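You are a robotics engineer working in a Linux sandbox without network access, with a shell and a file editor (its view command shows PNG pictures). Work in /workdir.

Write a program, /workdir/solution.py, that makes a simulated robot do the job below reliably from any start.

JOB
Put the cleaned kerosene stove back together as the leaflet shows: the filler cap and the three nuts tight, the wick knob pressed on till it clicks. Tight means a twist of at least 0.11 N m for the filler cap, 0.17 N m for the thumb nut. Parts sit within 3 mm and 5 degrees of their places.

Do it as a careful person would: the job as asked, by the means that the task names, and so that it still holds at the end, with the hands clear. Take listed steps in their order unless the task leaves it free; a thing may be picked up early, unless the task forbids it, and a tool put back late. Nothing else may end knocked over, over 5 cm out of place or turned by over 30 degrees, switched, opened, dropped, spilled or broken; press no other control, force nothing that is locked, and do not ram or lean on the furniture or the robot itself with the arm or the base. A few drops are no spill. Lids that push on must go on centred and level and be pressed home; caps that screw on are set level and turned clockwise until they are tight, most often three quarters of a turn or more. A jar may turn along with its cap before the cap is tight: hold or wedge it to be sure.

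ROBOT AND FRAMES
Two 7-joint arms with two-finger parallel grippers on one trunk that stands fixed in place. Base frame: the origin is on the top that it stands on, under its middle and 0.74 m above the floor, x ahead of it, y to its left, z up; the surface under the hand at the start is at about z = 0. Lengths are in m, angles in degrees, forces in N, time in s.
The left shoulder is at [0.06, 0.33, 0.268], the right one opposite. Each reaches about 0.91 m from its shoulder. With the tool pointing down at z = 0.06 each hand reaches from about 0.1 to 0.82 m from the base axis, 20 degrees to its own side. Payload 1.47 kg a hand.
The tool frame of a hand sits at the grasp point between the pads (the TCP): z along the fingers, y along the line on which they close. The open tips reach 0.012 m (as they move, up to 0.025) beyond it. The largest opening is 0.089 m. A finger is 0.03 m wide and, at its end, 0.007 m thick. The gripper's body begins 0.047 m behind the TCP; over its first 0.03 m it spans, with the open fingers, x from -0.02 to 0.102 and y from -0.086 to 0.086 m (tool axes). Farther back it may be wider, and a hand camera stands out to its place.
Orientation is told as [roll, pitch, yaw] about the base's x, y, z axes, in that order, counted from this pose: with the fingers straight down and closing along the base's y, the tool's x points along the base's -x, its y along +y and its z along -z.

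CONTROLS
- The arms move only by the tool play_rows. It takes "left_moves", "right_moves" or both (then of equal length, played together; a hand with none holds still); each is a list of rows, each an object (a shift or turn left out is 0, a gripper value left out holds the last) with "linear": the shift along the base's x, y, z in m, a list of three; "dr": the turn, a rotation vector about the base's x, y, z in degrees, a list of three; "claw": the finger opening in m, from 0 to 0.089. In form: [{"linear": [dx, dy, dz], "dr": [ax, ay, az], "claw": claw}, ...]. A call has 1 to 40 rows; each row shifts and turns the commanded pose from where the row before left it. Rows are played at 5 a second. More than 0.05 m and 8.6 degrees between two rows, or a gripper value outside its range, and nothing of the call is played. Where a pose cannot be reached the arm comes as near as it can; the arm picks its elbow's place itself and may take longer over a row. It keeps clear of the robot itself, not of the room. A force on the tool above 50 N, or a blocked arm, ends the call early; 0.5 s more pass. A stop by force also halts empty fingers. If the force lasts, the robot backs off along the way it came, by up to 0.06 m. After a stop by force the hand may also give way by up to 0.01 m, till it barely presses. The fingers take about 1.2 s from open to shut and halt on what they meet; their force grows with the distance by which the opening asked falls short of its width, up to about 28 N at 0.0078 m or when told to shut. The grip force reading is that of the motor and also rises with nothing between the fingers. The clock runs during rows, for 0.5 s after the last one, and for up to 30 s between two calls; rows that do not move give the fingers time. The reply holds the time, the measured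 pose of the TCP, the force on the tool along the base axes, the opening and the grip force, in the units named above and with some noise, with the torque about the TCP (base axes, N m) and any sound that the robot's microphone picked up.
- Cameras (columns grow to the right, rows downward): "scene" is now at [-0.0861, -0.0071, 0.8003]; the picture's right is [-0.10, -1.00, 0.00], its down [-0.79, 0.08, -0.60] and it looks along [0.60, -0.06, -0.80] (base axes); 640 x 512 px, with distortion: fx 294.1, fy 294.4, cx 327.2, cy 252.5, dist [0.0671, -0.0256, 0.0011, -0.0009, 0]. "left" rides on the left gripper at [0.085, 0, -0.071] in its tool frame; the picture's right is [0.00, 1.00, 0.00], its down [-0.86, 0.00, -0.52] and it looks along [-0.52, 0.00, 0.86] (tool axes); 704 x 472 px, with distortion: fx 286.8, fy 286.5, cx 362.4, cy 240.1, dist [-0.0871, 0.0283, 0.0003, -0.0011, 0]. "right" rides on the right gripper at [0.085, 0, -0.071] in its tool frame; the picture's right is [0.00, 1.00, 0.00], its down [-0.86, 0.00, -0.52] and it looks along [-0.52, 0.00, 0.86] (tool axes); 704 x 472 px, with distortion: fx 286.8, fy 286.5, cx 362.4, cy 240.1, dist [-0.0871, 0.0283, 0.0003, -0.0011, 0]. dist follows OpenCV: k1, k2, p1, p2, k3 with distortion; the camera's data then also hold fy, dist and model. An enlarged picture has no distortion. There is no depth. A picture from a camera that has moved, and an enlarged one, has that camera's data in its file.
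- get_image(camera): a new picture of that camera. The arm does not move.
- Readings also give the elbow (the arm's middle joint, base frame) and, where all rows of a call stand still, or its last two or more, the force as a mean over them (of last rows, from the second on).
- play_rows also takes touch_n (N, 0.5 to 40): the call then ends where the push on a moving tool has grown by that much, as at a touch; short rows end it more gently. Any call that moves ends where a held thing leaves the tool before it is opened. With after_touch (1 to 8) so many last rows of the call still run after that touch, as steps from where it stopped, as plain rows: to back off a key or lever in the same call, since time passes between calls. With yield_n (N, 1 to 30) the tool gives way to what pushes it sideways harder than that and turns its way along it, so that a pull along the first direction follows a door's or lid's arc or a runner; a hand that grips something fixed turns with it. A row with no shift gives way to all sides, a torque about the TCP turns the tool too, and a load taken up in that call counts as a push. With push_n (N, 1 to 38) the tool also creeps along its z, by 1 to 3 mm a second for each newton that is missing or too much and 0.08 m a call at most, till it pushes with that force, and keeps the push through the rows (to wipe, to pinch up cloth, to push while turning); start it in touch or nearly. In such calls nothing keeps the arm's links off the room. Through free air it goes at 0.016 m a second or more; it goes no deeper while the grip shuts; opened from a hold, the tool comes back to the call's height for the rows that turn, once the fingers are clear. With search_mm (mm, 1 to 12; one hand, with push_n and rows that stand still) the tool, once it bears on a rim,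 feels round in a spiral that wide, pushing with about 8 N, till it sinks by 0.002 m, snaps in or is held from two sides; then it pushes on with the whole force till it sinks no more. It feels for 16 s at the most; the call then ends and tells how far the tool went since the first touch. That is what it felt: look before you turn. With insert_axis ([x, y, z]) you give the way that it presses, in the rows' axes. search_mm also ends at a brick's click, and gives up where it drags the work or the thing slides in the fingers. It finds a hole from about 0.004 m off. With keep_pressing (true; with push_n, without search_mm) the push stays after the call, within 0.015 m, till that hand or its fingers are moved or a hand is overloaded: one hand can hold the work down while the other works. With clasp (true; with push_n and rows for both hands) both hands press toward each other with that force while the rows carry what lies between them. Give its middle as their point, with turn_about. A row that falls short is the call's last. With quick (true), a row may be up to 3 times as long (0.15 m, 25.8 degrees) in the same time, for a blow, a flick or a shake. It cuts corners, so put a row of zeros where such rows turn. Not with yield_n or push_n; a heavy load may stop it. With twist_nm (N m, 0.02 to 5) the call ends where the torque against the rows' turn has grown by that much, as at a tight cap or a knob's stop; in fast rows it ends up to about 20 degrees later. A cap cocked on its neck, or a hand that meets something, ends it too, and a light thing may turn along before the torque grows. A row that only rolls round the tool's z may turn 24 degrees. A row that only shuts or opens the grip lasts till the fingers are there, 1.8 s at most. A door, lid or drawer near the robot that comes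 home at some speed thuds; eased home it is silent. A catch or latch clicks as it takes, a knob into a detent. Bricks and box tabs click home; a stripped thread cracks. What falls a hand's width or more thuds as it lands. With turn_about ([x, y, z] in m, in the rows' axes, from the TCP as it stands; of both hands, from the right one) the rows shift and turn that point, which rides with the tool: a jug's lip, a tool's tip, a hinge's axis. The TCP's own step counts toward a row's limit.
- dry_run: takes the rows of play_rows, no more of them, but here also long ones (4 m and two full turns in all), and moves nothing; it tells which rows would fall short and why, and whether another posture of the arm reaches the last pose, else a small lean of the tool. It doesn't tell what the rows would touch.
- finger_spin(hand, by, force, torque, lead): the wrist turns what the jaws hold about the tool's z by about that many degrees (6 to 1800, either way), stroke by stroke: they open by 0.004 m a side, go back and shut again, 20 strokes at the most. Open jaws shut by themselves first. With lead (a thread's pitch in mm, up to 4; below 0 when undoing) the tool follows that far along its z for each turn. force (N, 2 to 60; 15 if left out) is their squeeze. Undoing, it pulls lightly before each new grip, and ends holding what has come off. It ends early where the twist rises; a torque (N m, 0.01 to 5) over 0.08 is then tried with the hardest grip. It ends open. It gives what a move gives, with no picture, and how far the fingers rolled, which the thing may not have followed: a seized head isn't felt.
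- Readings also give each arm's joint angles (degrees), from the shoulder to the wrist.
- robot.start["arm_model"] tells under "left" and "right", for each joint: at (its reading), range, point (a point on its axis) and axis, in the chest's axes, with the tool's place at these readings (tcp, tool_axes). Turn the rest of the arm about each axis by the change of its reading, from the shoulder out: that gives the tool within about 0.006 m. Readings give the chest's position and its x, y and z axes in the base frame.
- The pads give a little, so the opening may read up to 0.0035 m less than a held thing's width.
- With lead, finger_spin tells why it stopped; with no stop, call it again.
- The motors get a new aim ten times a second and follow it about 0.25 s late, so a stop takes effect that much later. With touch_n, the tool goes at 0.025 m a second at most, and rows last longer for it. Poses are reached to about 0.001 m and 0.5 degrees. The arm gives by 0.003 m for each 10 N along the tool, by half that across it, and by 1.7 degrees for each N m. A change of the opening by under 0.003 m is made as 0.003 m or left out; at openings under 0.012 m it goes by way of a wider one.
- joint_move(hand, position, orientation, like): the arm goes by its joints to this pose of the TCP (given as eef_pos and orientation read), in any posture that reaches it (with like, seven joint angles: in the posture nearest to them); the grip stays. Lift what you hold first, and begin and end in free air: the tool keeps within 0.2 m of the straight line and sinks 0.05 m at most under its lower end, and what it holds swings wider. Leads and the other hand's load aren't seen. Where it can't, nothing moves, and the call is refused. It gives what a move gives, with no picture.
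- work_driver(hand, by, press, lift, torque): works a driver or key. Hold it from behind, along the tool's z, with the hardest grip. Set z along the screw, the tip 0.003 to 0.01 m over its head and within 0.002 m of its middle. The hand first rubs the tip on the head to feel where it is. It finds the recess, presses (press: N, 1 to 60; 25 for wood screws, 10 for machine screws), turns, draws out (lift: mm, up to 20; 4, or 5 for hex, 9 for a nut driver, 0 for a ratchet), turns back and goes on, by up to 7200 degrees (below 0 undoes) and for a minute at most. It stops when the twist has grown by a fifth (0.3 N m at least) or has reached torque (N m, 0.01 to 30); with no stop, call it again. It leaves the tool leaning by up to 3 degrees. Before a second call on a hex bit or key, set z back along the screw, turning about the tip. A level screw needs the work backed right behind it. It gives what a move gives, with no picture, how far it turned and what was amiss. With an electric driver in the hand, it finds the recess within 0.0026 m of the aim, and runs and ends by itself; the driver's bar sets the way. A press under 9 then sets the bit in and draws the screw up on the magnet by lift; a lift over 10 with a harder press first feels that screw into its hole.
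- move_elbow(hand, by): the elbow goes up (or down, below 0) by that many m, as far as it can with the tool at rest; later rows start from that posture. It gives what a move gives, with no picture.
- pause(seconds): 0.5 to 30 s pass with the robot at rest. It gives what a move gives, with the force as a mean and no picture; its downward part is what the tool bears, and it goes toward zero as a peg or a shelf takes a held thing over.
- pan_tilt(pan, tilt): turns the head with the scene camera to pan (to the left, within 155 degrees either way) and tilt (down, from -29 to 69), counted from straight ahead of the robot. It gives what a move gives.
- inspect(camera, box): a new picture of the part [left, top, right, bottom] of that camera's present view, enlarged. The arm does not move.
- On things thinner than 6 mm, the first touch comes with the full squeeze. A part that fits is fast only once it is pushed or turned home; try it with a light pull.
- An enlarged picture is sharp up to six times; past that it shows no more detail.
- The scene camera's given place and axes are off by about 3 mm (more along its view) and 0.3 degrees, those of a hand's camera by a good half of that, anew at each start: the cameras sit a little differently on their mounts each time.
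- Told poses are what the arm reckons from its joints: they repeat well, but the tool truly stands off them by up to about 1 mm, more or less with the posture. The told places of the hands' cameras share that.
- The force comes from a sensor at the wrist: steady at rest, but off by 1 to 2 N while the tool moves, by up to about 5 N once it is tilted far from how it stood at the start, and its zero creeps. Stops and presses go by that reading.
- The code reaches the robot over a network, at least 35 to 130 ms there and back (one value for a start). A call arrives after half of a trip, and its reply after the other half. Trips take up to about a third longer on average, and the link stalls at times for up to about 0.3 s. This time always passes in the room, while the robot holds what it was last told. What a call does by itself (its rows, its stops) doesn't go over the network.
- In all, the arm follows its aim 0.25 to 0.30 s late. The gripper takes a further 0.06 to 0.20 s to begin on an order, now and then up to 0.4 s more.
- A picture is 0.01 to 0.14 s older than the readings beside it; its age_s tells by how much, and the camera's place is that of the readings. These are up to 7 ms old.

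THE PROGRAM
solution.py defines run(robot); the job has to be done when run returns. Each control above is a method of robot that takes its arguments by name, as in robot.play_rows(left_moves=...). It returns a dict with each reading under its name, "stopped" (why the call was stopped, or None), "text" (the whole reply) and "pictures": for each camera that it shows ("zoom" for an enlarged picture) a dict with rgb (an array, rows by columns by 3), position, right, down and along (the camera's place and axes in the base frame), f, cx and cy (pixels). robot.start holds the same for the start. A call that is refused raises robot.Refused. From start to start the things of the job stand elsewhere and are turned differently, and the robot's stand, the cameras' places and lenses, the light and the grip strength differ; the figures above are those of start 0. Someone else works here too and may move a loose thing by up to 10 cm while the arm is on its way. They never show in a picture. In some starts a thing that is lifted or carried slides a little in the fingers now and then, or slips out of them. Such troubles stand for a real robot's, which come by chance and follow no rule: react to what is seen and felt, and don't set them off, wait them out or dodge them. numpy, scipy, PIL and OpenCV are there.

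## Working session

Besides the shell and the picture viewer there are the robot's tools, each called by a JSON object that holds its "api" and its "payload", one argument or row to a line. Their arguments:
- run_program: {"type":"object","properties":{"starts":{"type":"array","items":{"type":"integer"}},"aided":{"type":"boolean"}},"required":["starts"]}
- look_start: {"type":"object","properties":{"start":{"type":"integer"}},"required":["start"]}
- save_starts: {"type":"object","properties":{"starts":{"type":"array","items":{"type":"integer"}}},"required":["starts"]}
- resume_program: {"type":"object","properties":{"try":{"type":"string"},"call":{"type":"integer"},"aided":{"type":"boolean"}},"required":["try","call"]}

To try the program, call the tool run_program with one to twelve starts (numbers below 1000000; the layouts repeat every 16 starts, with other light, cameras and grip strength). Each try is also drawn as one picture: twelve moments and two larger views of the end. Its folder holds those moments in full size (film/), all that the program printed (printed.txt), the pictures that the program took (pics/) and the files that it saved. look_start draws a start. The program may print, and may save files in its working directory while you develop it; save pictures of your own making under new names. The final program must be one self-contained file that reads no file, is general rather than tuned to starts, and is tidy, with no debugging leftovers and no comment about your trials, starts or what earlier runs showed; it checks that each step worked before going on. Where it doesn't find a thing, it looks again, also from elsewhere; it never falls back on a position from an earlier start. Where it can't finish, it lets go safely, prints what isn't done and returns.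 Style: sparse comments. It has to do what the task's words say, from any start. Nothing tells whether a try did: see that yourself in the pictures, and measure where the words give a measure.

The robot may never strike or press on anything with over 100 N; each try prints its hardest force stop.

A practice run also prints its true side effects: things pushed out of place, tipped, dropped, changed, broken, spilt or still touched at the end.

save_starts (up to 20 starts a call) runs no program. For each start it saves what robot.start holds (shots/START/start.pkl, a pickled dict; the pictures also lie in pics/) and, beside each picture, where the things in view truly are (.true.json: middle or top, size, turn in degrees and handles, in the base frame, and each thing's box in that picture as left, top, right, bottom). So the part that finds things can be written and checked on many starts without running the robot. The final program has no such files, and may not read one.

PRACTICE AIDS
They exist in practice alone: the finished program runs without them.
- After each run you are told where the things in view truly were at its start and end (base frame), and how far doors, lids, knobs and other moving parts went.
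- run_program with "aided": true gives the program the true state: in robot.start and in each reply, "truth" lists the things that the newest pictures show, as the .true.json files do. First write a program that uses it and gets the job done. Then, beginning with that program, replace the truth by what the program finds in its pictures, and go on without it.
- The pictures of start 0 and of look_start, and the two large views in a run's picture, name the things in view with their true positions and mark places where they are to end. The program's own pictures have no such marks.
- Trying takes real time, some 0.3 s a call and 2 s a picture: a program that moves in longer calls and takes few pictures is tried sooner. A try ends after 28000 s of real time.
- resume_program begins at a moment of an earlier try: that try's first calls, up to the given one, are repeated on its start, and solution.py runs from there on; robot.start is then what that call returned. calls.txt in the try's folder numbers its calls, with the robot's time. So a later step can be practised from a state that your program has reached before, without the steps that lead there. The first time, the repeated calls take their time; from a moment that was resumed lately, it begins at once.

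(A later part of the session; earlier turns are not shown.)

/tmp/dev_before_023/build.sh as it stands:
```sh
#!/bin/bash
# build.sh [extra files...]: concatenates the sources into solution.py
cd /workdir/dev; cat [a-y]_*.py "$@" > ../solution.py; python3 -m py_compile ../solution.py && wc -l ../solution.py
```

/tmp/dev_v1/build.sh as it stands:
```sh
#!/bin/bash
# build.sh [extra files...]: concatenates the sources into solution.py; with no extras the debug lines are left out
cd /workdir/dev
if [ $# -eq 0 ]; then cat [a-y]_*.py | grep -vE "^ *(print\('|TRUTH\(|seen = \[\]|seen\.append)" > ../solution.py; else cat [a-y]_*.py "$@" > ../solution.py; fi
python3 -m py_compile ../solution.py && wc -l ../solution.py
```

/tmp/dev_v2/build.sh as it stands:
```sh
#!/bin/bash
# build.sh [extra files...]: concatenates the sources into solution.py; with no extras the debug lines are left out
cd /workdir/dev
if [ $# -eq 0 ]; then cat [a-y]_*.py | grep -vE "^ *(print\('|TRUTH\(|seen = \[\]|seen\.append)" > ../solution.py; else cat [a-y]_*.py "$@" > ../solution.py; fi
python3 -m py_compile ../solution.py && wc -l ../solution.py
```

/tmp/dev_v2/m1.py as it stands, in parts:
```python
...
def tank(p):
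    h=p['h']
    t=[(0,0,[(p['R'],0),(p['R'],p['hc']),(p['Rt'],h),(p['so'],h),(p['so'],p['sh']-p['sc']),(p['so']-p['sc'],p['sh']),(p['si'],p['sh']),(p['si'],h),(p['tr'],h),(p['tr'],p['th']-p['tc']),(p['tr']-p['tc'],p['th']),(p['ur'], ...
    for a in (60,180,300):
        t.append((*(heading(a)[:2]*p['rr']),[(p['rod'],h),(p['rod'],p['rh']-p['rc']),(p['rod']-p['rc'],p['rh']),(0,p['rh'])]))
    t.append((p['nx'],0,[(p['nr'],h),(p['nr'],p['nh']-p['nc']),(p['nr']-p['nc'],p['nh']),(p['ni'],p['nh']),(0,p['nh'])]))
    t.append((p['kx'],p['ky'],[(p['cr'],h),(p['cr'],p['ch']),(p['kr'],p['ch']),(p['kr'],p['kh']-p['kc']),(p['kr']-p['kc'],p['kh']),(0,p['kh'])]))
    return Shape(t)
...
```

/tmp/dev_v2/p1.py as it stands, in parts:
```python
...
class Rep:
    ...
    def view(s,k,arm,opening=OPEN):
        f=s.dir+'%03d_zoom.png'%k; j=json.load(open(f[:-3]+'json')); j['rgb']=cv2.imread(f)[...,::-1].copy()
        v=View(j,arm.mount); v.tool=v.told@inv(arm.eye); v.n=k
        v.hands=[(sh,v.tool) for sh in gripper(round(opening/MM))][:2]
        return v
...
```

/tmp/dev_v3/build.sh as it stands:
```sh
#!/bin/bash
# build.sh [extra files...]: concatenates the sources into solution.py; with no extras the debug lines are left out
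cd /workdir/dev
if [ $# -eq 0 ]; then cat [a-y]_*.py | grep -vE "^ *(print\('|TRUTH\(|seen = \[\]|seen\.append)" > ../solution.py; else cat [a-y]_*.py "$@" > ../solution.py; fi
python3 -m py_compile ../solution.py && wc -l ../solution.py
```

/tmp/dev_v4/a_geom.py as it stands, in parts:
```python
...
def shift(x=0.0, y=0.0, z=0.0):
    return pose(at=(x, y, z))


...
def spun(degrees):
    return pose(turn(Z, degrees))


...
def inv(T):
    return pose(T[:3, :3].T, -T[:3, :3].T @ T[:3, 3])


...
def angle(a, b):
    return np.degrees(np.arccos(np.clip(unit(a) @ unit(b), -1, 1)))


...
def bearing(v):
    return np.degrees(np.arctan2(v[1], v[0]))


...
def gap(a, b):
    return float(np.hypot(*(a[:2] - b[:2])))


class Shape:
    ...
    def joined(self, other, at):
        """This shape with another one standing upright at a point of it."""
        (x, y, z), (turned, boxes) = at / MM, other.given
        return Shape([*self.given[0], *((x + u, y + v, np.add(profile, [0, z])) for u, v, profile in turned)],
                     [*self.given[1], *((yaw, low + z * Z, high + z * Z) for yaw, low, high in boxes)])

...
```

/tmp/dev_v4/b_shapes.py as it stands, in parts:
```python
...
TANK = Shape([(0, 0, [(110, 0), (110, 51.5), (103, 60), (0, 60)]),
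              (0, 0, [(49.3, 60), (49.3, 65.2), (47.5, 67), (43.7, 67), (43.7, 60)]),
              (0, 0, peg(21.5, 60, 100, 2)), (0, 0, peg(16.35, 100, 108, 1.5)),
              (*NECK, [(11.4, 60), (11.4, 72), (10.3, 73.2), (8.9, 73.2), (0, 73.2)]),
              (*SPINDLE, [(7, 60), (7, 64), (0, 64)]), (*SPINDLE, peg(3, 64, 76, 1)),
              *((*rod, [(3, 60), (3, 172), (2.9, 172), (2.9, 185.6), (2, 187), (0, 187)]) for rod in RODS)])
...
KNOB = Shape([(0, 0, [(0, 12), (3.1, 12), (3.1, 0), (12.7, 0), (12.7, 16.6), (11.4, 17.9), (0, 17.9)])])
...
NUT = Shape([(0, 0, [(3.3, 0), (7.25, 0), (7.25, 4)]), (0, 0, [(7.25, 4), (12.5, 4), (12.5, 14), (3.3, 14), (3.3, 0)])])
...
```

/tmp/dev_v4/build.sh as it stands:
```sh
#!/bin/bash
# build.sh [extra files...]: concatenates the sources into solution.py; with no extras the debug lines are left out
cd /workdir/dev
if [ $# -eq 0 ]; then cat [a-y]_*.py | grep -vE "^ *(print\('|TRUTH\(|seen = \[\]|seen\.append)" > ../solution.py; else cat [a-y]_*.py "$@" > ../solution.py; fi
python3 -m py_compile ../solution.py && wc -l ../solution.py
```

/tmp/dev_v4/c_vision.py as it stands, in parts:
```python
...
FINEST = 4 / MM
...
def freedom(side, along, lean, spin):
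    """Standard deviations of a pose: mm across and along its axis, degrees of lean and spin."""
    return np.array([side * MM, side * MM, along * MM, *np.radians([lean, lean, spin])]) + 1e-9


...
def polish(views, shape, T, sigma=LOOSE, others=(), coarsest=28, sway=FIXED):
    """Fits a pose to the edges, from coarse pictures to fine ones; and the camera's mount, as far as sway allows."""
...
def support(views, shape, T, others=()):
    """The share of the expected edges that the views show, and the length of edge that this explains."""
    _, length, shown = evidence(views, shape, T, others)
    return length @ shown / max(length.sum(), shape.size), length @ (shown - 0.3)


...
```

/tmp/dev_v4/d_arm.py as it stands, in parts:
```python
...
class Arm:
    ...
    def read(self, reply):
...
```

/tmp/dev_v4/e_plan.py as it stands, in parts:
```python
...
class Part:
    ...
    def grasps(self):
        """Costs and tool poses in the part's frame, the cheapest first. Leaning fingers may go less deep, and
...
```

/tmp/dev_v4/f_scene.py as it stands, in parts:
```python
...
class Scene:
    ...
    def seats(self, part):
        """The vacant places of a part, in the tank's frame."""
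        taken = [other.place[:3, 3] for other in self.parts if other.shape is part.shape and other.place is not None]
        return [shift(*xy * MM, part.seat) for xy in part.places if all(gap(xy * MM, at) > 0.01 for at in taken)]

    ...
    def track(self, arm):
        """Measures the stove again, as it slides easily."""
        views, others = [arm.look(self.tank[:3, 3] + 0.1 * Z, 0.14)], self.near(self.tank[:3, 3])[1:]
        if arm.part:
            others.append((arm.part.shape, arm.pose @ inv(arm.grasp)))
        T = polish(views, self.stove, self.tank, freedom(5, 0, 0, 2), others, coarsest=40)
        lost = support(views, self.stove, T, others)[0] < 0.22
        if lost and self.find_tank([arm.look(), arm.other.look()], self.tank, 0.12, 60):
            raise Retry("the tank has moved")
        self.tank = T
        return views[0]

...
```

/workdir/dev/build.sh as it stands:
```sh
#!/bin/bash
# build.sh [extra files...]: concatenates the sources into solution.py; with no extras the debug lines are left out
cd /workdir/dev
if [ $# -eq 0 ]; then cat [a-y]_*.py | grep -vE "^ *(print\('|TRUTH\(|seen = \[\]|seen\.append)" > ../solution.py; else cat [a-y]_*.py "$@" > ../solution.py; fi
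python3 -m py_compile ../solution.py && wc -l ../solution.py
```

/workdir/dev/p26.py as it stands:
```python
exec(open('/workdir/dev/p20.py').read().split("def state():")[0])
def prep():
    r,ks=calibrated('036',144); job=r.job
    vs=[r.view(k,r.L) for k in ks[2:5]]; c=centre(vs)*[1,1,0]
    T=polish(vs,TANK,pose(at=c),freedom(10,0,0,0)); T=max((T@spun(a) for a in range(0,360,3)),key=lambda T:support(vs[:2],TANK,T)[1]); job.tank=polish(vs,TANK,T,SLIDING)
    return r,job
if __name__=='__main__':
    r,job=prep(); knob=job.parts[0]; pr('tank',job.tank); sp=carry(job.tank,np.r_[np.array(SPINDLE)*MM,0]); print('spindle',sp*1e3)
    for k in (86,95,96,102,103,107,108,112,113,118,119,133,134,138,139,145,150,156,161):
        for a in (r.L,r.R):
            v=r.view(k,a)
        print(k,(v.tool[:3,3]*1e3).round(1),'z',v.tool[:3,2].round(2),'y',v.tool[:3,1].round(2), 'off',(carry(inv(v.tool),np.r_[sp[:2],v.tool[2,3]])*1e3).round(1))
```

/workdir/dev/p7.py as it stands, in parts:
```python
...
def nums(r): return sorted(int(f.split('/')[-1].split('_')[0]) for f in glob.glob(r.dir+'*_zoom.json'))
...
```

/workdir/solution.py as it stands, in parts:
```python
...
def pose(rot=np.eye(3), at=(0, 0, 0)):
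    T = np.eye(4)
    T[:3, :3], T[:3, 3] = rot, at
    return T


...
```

View /workdir/pics/a.png

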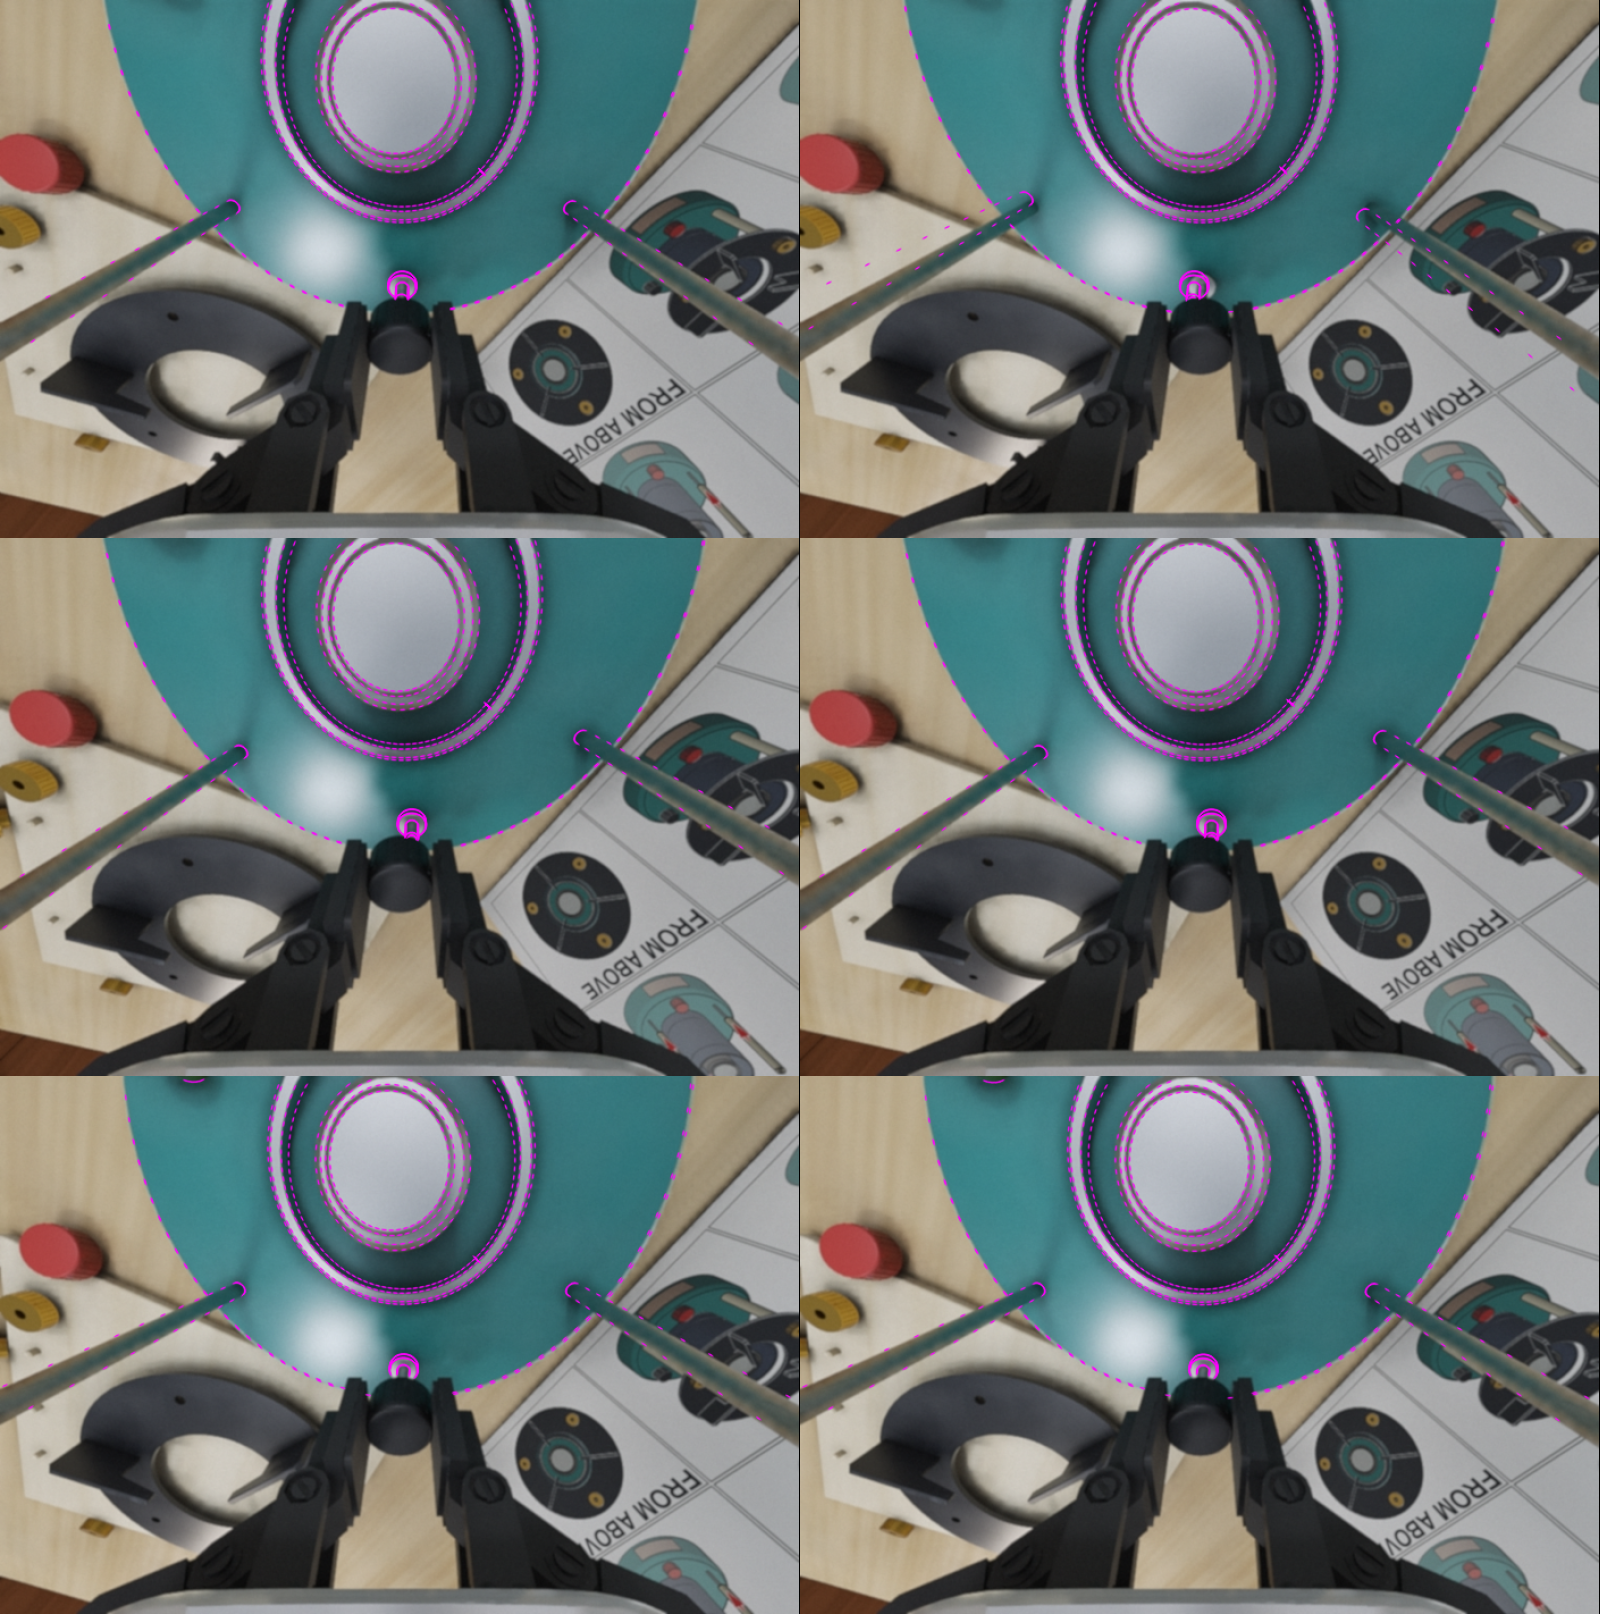

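```bash
cd /workdir/dev; grep -n "FINEST" *.py | head -3; python3 - <<'EOF'
import re
p='/workdir/dev/f_scene.py'; s=open(p).read()
old="""        T = polish(views, self.stove, self.tank, freedom(5, 0, 0, 2), others, coarsest=40)
        lost ="""
new="""        fits = (polish(views, self.stove, self.tank, freedom(5, 0, 0, 2), others, coarsest) for coarsest in (200, 40))
        T = max(fits, key=lambda T: support(views, self.stove, T, others)[1])
        lost ="""
print(s.count(old)); open(p,'w').write(s.replace(old,new))
EOF
grep -n "def track" -A16 f_scene.py
cat > p28.py <<'EOF'
exec(open('/workdir/dev/p26.py').read().split("if __name__=='__main__':")[0])
r,job=prep(); knob=job.parts[0]; T0=job.tank; print(TANK.size*FINEST)
for a in (95,102,107,112,118,145,150,156,161):
    wide=r.view(a,r.L,0.025); oth=[(KNOB,wide.tool@inv(knob.grasps()[0][1]))]; out=[]; t0=time.time()
    for start in (T0,T0@spun(1.5),shift(.004,.003)@T0):
        fits=(polish([wide],TANK,start,freedom(5,0,0,2),oth,c) for c in (200,40))
        T=max(fits,key=lambda T:support([wide],TANK,T,oth)[1]); out.append('%s %.2f'%((T[:2,3]*1e3).round(1),bearing(T[:3,0])))
    print(a,' | '.join(out),'%.2fs'%((time.time()-t0)/3))
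EOF
python3 p28.py
```

```text
c_vision.py:4:FINEST = 4 / MM
c_vision.py:165:    drift, prior, finest = np.zeros(12), np.r_[sigma, sway] ** -2, shape.size * FINEST
c_vision.py:189:    for view in thinned(views, shape, T, shape.size * FINEST):
1
146:    def track(self, arm):
147-        """Measures the stove again, as it slides easily."""
148-        views, others = [arm.look(self.tank[:3, 3] + 0.1 * Z, 0.14)], self.near(self.tank[:3, 3])[1:]
149-        if arm.part:
150-            others.append((arm.part.shape, arm.pose @ inv(arm.grasp)))
151-        fits = (polish(views, self.stove, self.tank, freedom(5, 0, 0, 2), others, coarsest) for coarsest in (200, 40))
152-        T = max(fits, key=lambda T: support(views, self.stove, T, others)[1])
153-        lost = support(views, self.stove, T, others)[0] < 0.22
154-        if lost and self.find_tank([arm.look(), arm.other.look()], self.tank, 0.12, 60):
155-            raise Retry("the tank has moved")
156-        self.tank = T
157-        return views[0]
158-
159-    def register(self, view, others, spin):
160-        """The idle hand's view laid on to the stove, and the stove's pose, whose turn may be off by up to spin."""
161-        fits = []
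162-        for a in range(-spin, spin + 1, 3):
577.4738089298943
95 [447.2  13. ] -88.92 | [447.2  13. ] -88.91 | [447.2  13. ] -88.92 0.30s
102 [447.4  13.1] -88.89 | [447.5  13.1] -88.87 | [447.5  13.1] -91.57 0.28s
107 [447.4  13.2] -88.87 | [447.4  13.2] -88.85 | [447.5  13.2] -91.37 0.31s
112 [447.3  13.2] -88.85 | [447.3  13.2] -88.83 | [447.3  13.2] -91.68 0.29s
118 [447.4  13.1] -88.84 | [447.4  13.1] -88.82 | [447.4  13.1] -91.26 0.30s
145 [447.4  13.3] -88.88 | [447.4  13.3] -88.86 | [447.4  13.3] -91.43 0.30s
150 [447.6  13.1] -88.90 | [447.6  13.1] -88.89 | [447.6  13.1] -91.47 0.30s
156 [447.3  13.1] -88.89 | [447.3  13.1] -88.88 | [447.3  13.1] -88.89 0.31s
161 [447.3  13. ] -88.88 | [447.3  13. ] -88.87 | [447.3  13. ] -88.88 0.31s
```

```bash
cd /workdir/dev; python3 - <<'EOF'
p='/workdir/dev/f_scene.py'; s=open(p).read()
old="""        fits = (polish(views, self.stove, self.tank, freedom(5, 0, 0, 2), others, coarsest) for coarsest in (200, 40))
        T = max(fits, key=lambda T: support(views, self.stove, T, others)[1])
"""
new="""        # A coarse fit can take one edge of a rod for the other, so the tank is also tried unturned and unmoved.
        rough = polish(views, self.stove, self.tank, freedom(5, 0, 0, 2), others, coarsest=40)
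        fits = [polish(views, self.stove, T, freedom(5, 0, 0, 2), others, coarsest=200)
                for T in (self.tank, pose(self.tank[:3, :3], rough[:3, 3]))]
        T = max([*fits, rough], key=lambda T: support(views, self.stove, T, others)[1])
"""
print(s.count(old)); open(p,'w').write(s.replace(old,new))
EOF
cat > p28.py <<'EOF'
exec(open('/workdir/dev/p26.py').read().split("if __name__=='__main__':")[0])
r,job=prep(); knob=job.parts[0]; T0=job.tank
for a in (95,102,107,112,118,145,150,156,161):
    wide=r.view(a,r.L,0.025); out=[]; t0=time.time()
    arm=r.L; arm.part=knob; arm.grasp=knob.grasps()[0][1]; arm.pose=wide.tool; arm.look=lambda *k: wide
    for start in (T0,T0@spun(1.5),shift(.004,.003)@T0,shift(-.008,.005)@T0@spun(-1),T0@spun(-2.7),T0@spun(4)):
        job.tank=start; job.track(arm); T=job.tank; out.append('%s %.2f'%((T[:2,3]*1e3).round(1),bearing(T[:3,0])))
    print(a,' | '.join(out),'%.2fs'%((time.time()-t0)/6))
EOF
python3 p28.py; ./build.sh; cd ..; diff solution.py /tmp/solution_v4.py; python3 -m pyflakes solution.py 2>&1 | head
```

```text
1
95 [447.2  13. ] -88.92 | [447.2  13. ] -88.91 | [447.2  13. ] -88.92 | [447.2  13. ] -88.93 | [447.2  13. ] -88.94 | [447.2  13. ] -88.90 0.56s
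102 [447.4  13.1] -88.89 | [447.5  13.1] -88.87 | [447.4  13.1] -88.89 | [447.4  13.1] -88.90 | [447.4  13.1] -91.66 | [447.5  13.1] -85.05 0.50s
107 [447.4  13.2] -88.87 | [447.4  13.2] -88.85 | [447.4  13.2] -88.87 | [447.4  13.2] -88.88 | [447.5  13.2] -91.48 | [447.4  13.2] -85.03 0.53s
112 [447.3  13.2] -88.85 | [447.3  13.2] -88.83 | [447.3  13.2] -88.85 | [447.3  13.2] -88.86 | [447.3  13.2] -91.76 | [447.3  13.2] -85.03 0.53s
118 [447.4  13.1] -88.84 | [447.4  13.1] -88.82 | [447.4  13.1] -88.84 | [447.4  13.1] -88.85 | [447.4  13.2] -92.75 | [447.4  13.1] -84.99 0.54s
145 [447.4  13.3] -88.88 | [447.4  13.3] -88.86 | [447.4  13.3] -88.88 | [447.4  13.3] -88.89 | [447.4  13.3] -91.72 | [447.4  13.3] -88.84 0.53s
150 [447.6  13.1] -88.90 | [447.6  13.1] -88.89 | [447.6  13.1] -88.90 | [447.6  13.1] -88.91 | [447.6  13.1] -92.86 | [447.6  13.1] -84.97 0.57s
156 [447.3  13.1] -88.89 | [447.3  13.1] -88.88 | [447.3  13.1] -88.89 | [447.3  13.1] -88.90 | [447.3  13.1] -91.64 | [447.3  13.1] -88.87 0.56s
161 [447.3  13. ] -88.88 | [447.3  13. ] -88.87 | [447.3  13. ] -88.88 | [447.3  13. ] -88.89 | [447.3  13.1] -91.38 | [447.3  13. ] -88.86 0.57s
1694 ../solution.py
1070,1074c1070
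<         # A coarse fit can take one edge of a rod for the other, so the tank is also tried unturned and unmoved.
<         rough = polish(views, self.stove, self.tank, freedom(5, 0, 0, 2), others, coarsest=40)
<         fits = [polish(views, self.stove, T, freedom(5, 0, 0, 2), others, coarsest=200)
<                 for T in (self.tank, pose(self.tank[:3, :3], rough[:3, 3]))]
<         T = max([*fits, rough], key=lambda T: support(views, self.stove, T, others)[1])
---
>         T = polish(views, self.stove, self.tank, freedom(5, 0, 0, 2), others, coarsest=40)
python3.13: No module named pyflakes
```

```bash
cd /workdir/dev; python3 - <<'EOF'
p='/workdir/dev/f_scene.py'; s=open(p).read()
a=s.index("        # A coarse fit can take one edge"); b=s.index("        lost = support(views, self.stove, T, others)[0] < 0.22")
new="""        # A fit can take one edge of a rod for the other, so several turns are tried.
        rough = polish(views, self.stove, self.tank, freedom(5, 0, 0, 2), others, coarsest=40)
        guesses = [self.tank, *(pose(self.tank[:3, :3], rough[:3, 3]) @ spun(a) for a in (0, -3, 3))]
        fits = [rough, *(polish(views, self.stove, T, freedom(5, 0, 0, 2), others, coarsest=200) for T in guesses)]
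        T = max(fits, key=lambda T: support(views, self.stove, T, others)[1] - 0.01 * angle(T[:3, 0], self.tank[:3, 0]))
"""
open(p,'w').write(s[:a]+new+s[b:])
EOF
python3 p28.py
cat > p29.py <<'EOF'
exec(open('/workdir/dev/p26.py').read().split("if __name__=='__main__':")[0])
r,job=prep(); T0=job.tank; ks=nums(r)
for p in job.parts:
    p.place=job.seats(p)[0]; p.done=True; p.at=None
    if p.shape is not NUT: job.stove=job.stove.joined(p.shape,p.place[:3,3])
for a in [k for k in ks if k>1030][:60]:
    v=r.view(a,r.L,0.034)
    if v.f>520 or gap(v.tool[:3,3],T0[:3,3])>0.15: continue
    out=[]; t0=time.time()
    for arm in (r.L,r.R):
        wide=r.view(a,arm,0.034); arm.part=None; arm.look=lambda *k: wide
        job.find_tank=lambda *k: False
        old=polish([wide],job.stove,T0,freedom(5,0,0,2),(),coarsest=40)
        job.tank=T0; job.track(arm); T=job.tank
        out.append('old %s %.2f s%.2f new %s %.2f s%.2f'%((old[:2,3]*1e3).round(1),bearing(old[:3,0]),support([wide],job.stove,old)[0],(T[:2,3]*1e3).round(1),bearing(T[:3,0]),support([wide],job.stove,T)[0]))
    print(a,' | '.join(out),'%.2fs'%((time.time()-t0)/2),flush=True)
EOF
timeout 100 python3 p29.py
```

```text
95 [447.2  13. ] -88.92 | [447.2  13. ] -88.93 | [447.2  13. ] -88.92 | [447.2  13. ] -88.93 | [447.2  13. ] -88.94 | [447.2  13. ] -88.90 0.92s
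102 [447.4  13.1] -88.89 | [447.4  13.1] -88.90 | [447.4  13.1] -88.89 | [447.4  13.1] -88.90 | [447.4  13.1] -88.88 | [447.5  13.1] -88.87 0.84s
107 [447.4  13.2] -88.87 | [447.4  13.2] -88.85 | [447.4  13.2] -88.87 | [447.4  13.2] -88.88 | [447.4  13.2] -88.87 | [447.4  13.2] -88.86 0.87s
112 [447.3  13.2] -88.85 | [447.3  13.2] -88.87 | [447.3  13.2] -88.85 | [447.3  13.2] -88.86 | [447.3  13.2] -88.85 | [447.3  13.2] -88.84 0.86s
118 [447.4  13.1] -88.84 | [447.4  13.1] -88.85 | [447.4  13.1] -88.84 | [447.4  13.1] -88.85 | [447.4  13.1] -88.84 | [447.4  13.1] -88.83 0.85s
145 [447.4  13.3] -88.88 | [447.4  13.3] -88.86 | [447.4  13.3] -88.88 | [447.4  13.3] -88.89 | [447.4  13.3] -88.87 | [447.4  13.3] -88.87 0.81s
150 [447.6  13.1] -88.90 | [447.6  13.1] -88.89 | [447.6  13.1] -88.90 | [447.6  13.1] -88.91 | [447.6  13.1] -88.90 | [447.6  13.1] -88.89 0.86s
156 [447.3  13.1] -88.89 | [447.3  13.1] -88.88 | [447.3  13.1] -88.89 | [447.3  13.1] -88.90 | [447.3  13.1] -88.89 | [447.3  13.1] -88.87 0.84s
161 [447.3  13. ] -88.88 | [447.3  13. ] -88.87 | [447.3  13. ] -88.88 | [447.3  13. ] -88.89 | [447.3  13. ] -88.88 | [447.3  13. ] -88.86 0.87s
1037 old [447.   12.5] -88.48 s0.60 new [447.   12.5] -88.48 s0.60 | old [445.2  16.6] -90.72 s0.55 new [445.2  16.6] -88.80 s0.58 2.86s
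1053 old [447.4  12.6] -88.93 s0.60 new [447.4  12.6] -88.93 s0.60 | old [443.8  15.1] -89.00 s0.60 new [443.8  15.1] -89.00 s0.60 3.02s
1058 old [447.5  12.5] -88.79 s0.59 new [447.5  12.5] -88.79 s0.59 | old [443.8  15.2] -88.89 s0.55 new [443.8  15.2] -88.89 s0.55 3.03s
1105 old [447.4  12.6] -88.82 s0.59 new [447.4  12.6] -88.82 s0.59 | old [443.8  15.3] -88.97 s0.56 new [443.8  15.3] -88.97 s0.56 3.05s
1153 old [447.6  12.6] -88.93 s0.58 new [447.6  12.6] -88.93 s0.58 | old [444.1  15.3] -88.98 s0.56 new [444.1  15.3] -88.98 s0.56 3.06s
1210 old [447.5  12.9] -88.98 s0.58 new [447.5  12.9] -88.98 s0.58 | old [446.8  16.9] -89.22 s0.45 new [446.8  16.9] -89.22 s0.45 3.07s
1227 old [447.7  12.5] -89.22 s0.61 new [447.7  12.5] -89.15 s0.61 | old [444.4  14.7] -89.37 s0.52 new [444.4  14.7] -89.37 s0.52 2.98s
1231 old [447.6  12.6] -89.33 s0.59 new [447.6  12.6] -89.33 s0.59 | old [444.2  14.7] -89.45 s0.52 new [444.2  14.7] -89.45 s0.52 2.90s
1275 old [447.7  12.6] -89.32 s0.60 new [447.7  12.6] -88.76 s0.61 | old [444.8  15.1] -89.54 s0.50 new [445.   15.3] -89.35 s0.52 2.93s
1323 old [447.4  12.4] -89.40 s0.60 new [447.3  12.4] -88.81 s0.60 | old [444.1  14.7] -89.49 s0.51 new [444.   14.7] -89.02 s0.53 2.85s
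1350 old [447.8  12.4] -89.00 s0.58 new [447.8  12.4] -89.01 s0.59 | old [445.4  15.7] -89.13 s0.46 new [445.4  15.7] -89.13 s0.46 2.88s
1354 old [447.6  12.5] -89.42 s0.59 new [447.6  12.5] -89.42 s0.59 | old [445.1  15.8] -89.29 s0.51 new [445.1  15.8] -89.29 s0.51 2.82s
```

```bash
cd /workdir/dev; ./build.sh; cd ..; diff solution.py /tmp/solution_v4.py; python3 -c "import ast;ast.parse(open('solution.py').read())"; cp solution.py /tmp/solution_v5.py; rm -rf /tmp/dev_v5; cp -r dev /tmp/dev_v5; df -h /workdir | tail -1
```

```text
1694 ../solution.py
1070,1074c1070
<         # A fit can take one edge of a rod for the other, so several turns are tried.
<         rough = polish(views, self.stove, self.tank, freedom(5, 0, 0, 2), others, coarsest=40)
<         guesses = [self.tank, *(pose(self.tank[:3, :3], rough[:3, 3]) @ spun(a) for a in (0, -3, 3))]
<         fits = [rough, *(polish(views, self.stove, T, freedom(5, 0, 0, 2), others, coarsest=200) for T in guesses)]
<         T = max(fits, key=lambda T: support(views, self.stove, T, others)[1] - 0.01 * angle(T[:3, 0], self.tank[:3, 0]))
---
>         T = polish(views, self.stove, self.tank, freedom(5, 0, 0, 2), others, coarsest=40)
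/dev/vda        252G  8.0G   74G  10% /
```

{"api": "run_program", "payload": {
  "starts": [176,133]
}}

```text
start 176: the program ran to its end; ended at 2216 s after 1245 calls; force stops 0; side effects: none; picture: runs/037_start176/film.png
truly, at the start (base frame, m): kerosene stove tank middle [0.447, 0.013, 0.094], turned 91.0 degrees; wick ring middle [0.516, -0.176, 0.029], turned -52.0 degrees; wick guide middle [0.517, -0.307, 0.027], turned -169.0 degrees; inner flame tube middle [0.656, -0.465, 0.021], turned 67.0 degrees; outer flame tube middle [0.368, -0.262, 0.042], turned -98.0 degrees; stove chimney middle [0.416, -0.467, 0.06], turned 104.0 degrees; stove top plate middle [0.468, 0.286, 0.035], turned 94.0 degrees; spacer post middle [0.596, -0.376, 0.064], turned 90.0 degrees; spacer post middle [0.596, -0.306, 0.064], turned 90.0 degrees; spacer post middle [0.596, -0.236, 0.064], turned 90.0 degrees; filler cap middle [0.607, 0.15, 0.013], turned 114.0 degrees; wick knob middle [0.633, 0.396, 0.017], turned 152.0 degrees; thumb nut middle [0.651, 0.254, 0.011], turned -132.0 degrees; thumb nut middle [0.562, 0.436, 0.009], turned 122.0 degrees; thumb nut middle [0.62, 0.2, 0.015], turned 91.0 degrees; stove leaflet middle [0.187, -0.044, 0.133], turned 85.0 degrees
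truly, at the end (base frame, m): kerosene stove tank middle [0.447, 0.013, 0.094], turned 91.0 degrees; wick ring middle [0.448, 0.013, 0.083], turned 37.0 degrees; wick guide middle [0.449, 0.014, 0.079], turned 62.0 degrees; inner flame tube middle [0.448, 0.013, 0.135], turned 57.0 degrees; outer flame tube middle [0.448, 0.012, 0.132], turned -48.0 degrees; stove chimney middle [0.447, 0.014, 0.113], turned -103.0 degrees; stove top plate middle [0.448, 0.013, 0.189], turned 91.0 degrees; spacer post middle [0.359, 0.011, 0.116], turned 74.0 degrees; spacer post middle [0.493, -0.062, 0.116], turned 54.0 degrees; spacer post middle [0.49, 0.091, 0.116], turned 123.0 degrees; filler cap middle [0.531, 0.014, 0.07], turned -151.0 degrees; wick knob middle [0.404, 0.085, 0.073], turned 86.0 degrees; thumb nut middle [0.493, -0.062, 0.183], turned -146.0 degrees; thumb nut middle [0.49, 0.09, 0.183], turned 57.0 degrees; thumb nut middle [0.359, 0.012, 0.183], turned 97.0 degrees; first stove board middle [0.481, -0.32, 0.019], turned 90.0 degrees
wick guide: it slipped out of the fingers
The stove is assembled.

start 133: the program ran to its end; ended at 1977 s after 1090 calls; force stops 0; side effects: none; picture: runs/037_start133/film.png
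truly, at the start (base frame, m): kerosene stove tank middle [0.531, -0.084, 0.094], turned 6.0 degrees; wick ring middle [0.477, -0.485, 0.031], turned 1.0 degrees; wick guide middle [0.636, -0.5, 0.024], turned -23.0 degrees; inner flame tube middle [0.539, -0.261, 0.043], turned -23.0 degrees; outer flame tube middle [0.355, -0.299, 0.042], turned 153.0 degrees; stove chimney middle [0.349, -0.452, 0.059], turned 61.0 degrees; stove top plate middle [0.417, 0.323, 0.03], turned 88.0 degrees; spacer post middle [0.608, -0.415, 0.064], turned 90.0 degrees; spacer post middle [0.607, -0.345, 0.064], turned 90.0 degrees; spacer post middle [0.607, -0.275, 0.064], turned 90.0 degrees; filler cap middle [0.509, 0.125, 0.016], turned -106.0 degrees; wick knob middle [0.64, 0.354, 0.017], turned 57.0 degrees; thumb nut middle [0.406, 0.179, 0.015], turned 123.0 degrees; thumb nut middle [0.6, 0.236, 0.015], turned 66.0 degrees; thumb nut middle [0.562, 0.105, 0.009], turned -112.0 degrees; first stove board middle [0.492, -0.36, 0.019], turned 90.0 degrees
truly, at the end (base frame, m): kerosene stove tank middle [0.531, -0.084, 0.094], turned 6.0 degrees; wick ring middle [0.532, -0.084, 0.083], turned 66.0 degrees; wick guide middle [0.532, -0.084, 0.079], turned 70.0 degrees; inner flame tube middle [0.532, -0.084, 0.135], turned -5.0 degrees; outer flame tube middle [0.532, -0.084, 0.132], turned -164.0 degrees; stove chimney middle [0.532, -0.084, 0.113], turned 160.0 degrees; stove top plate middle [0.531, -0.084, 0.189], turned -115.0 degrees; spacer post middle [0.523, 0.003, 0.116], turned -167.0 degrees; spacer post middle [0.46, -0.135, 0.116], turned 82.0 degrees; spacer post middle [0.612, -0.12, 0.116], turned 173.0 degrees; filler cap middle [0.54, -0.168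, 0.07], turned -143.0 degrees; wick knob middle [0.599, -0.035, 0.073], turned -3.0 degrees; thumb nut middle [0.612, -0.12, 0.183], turned 133.0 degrees; thumb nut middle [0.522, 0.004, 0.183], turned 87.0 degrees; thumb nut middle [0.46, -0.136, 0.183], turned -103.0 degrees; first stove board middle [0.492, -0.36, 0.019], turned 90.0 degrees
thumb nut: it slipped out of the fingers
thumb nut: the fingers did not close on it
The stove is assembled.
```

```bash
cd /workdir; cmp solution.py /tmp/solution_v5.py && echo same; ls runs | tail -4
```

```text
same
036_start144
036_start160
037_start133
037_start176
```

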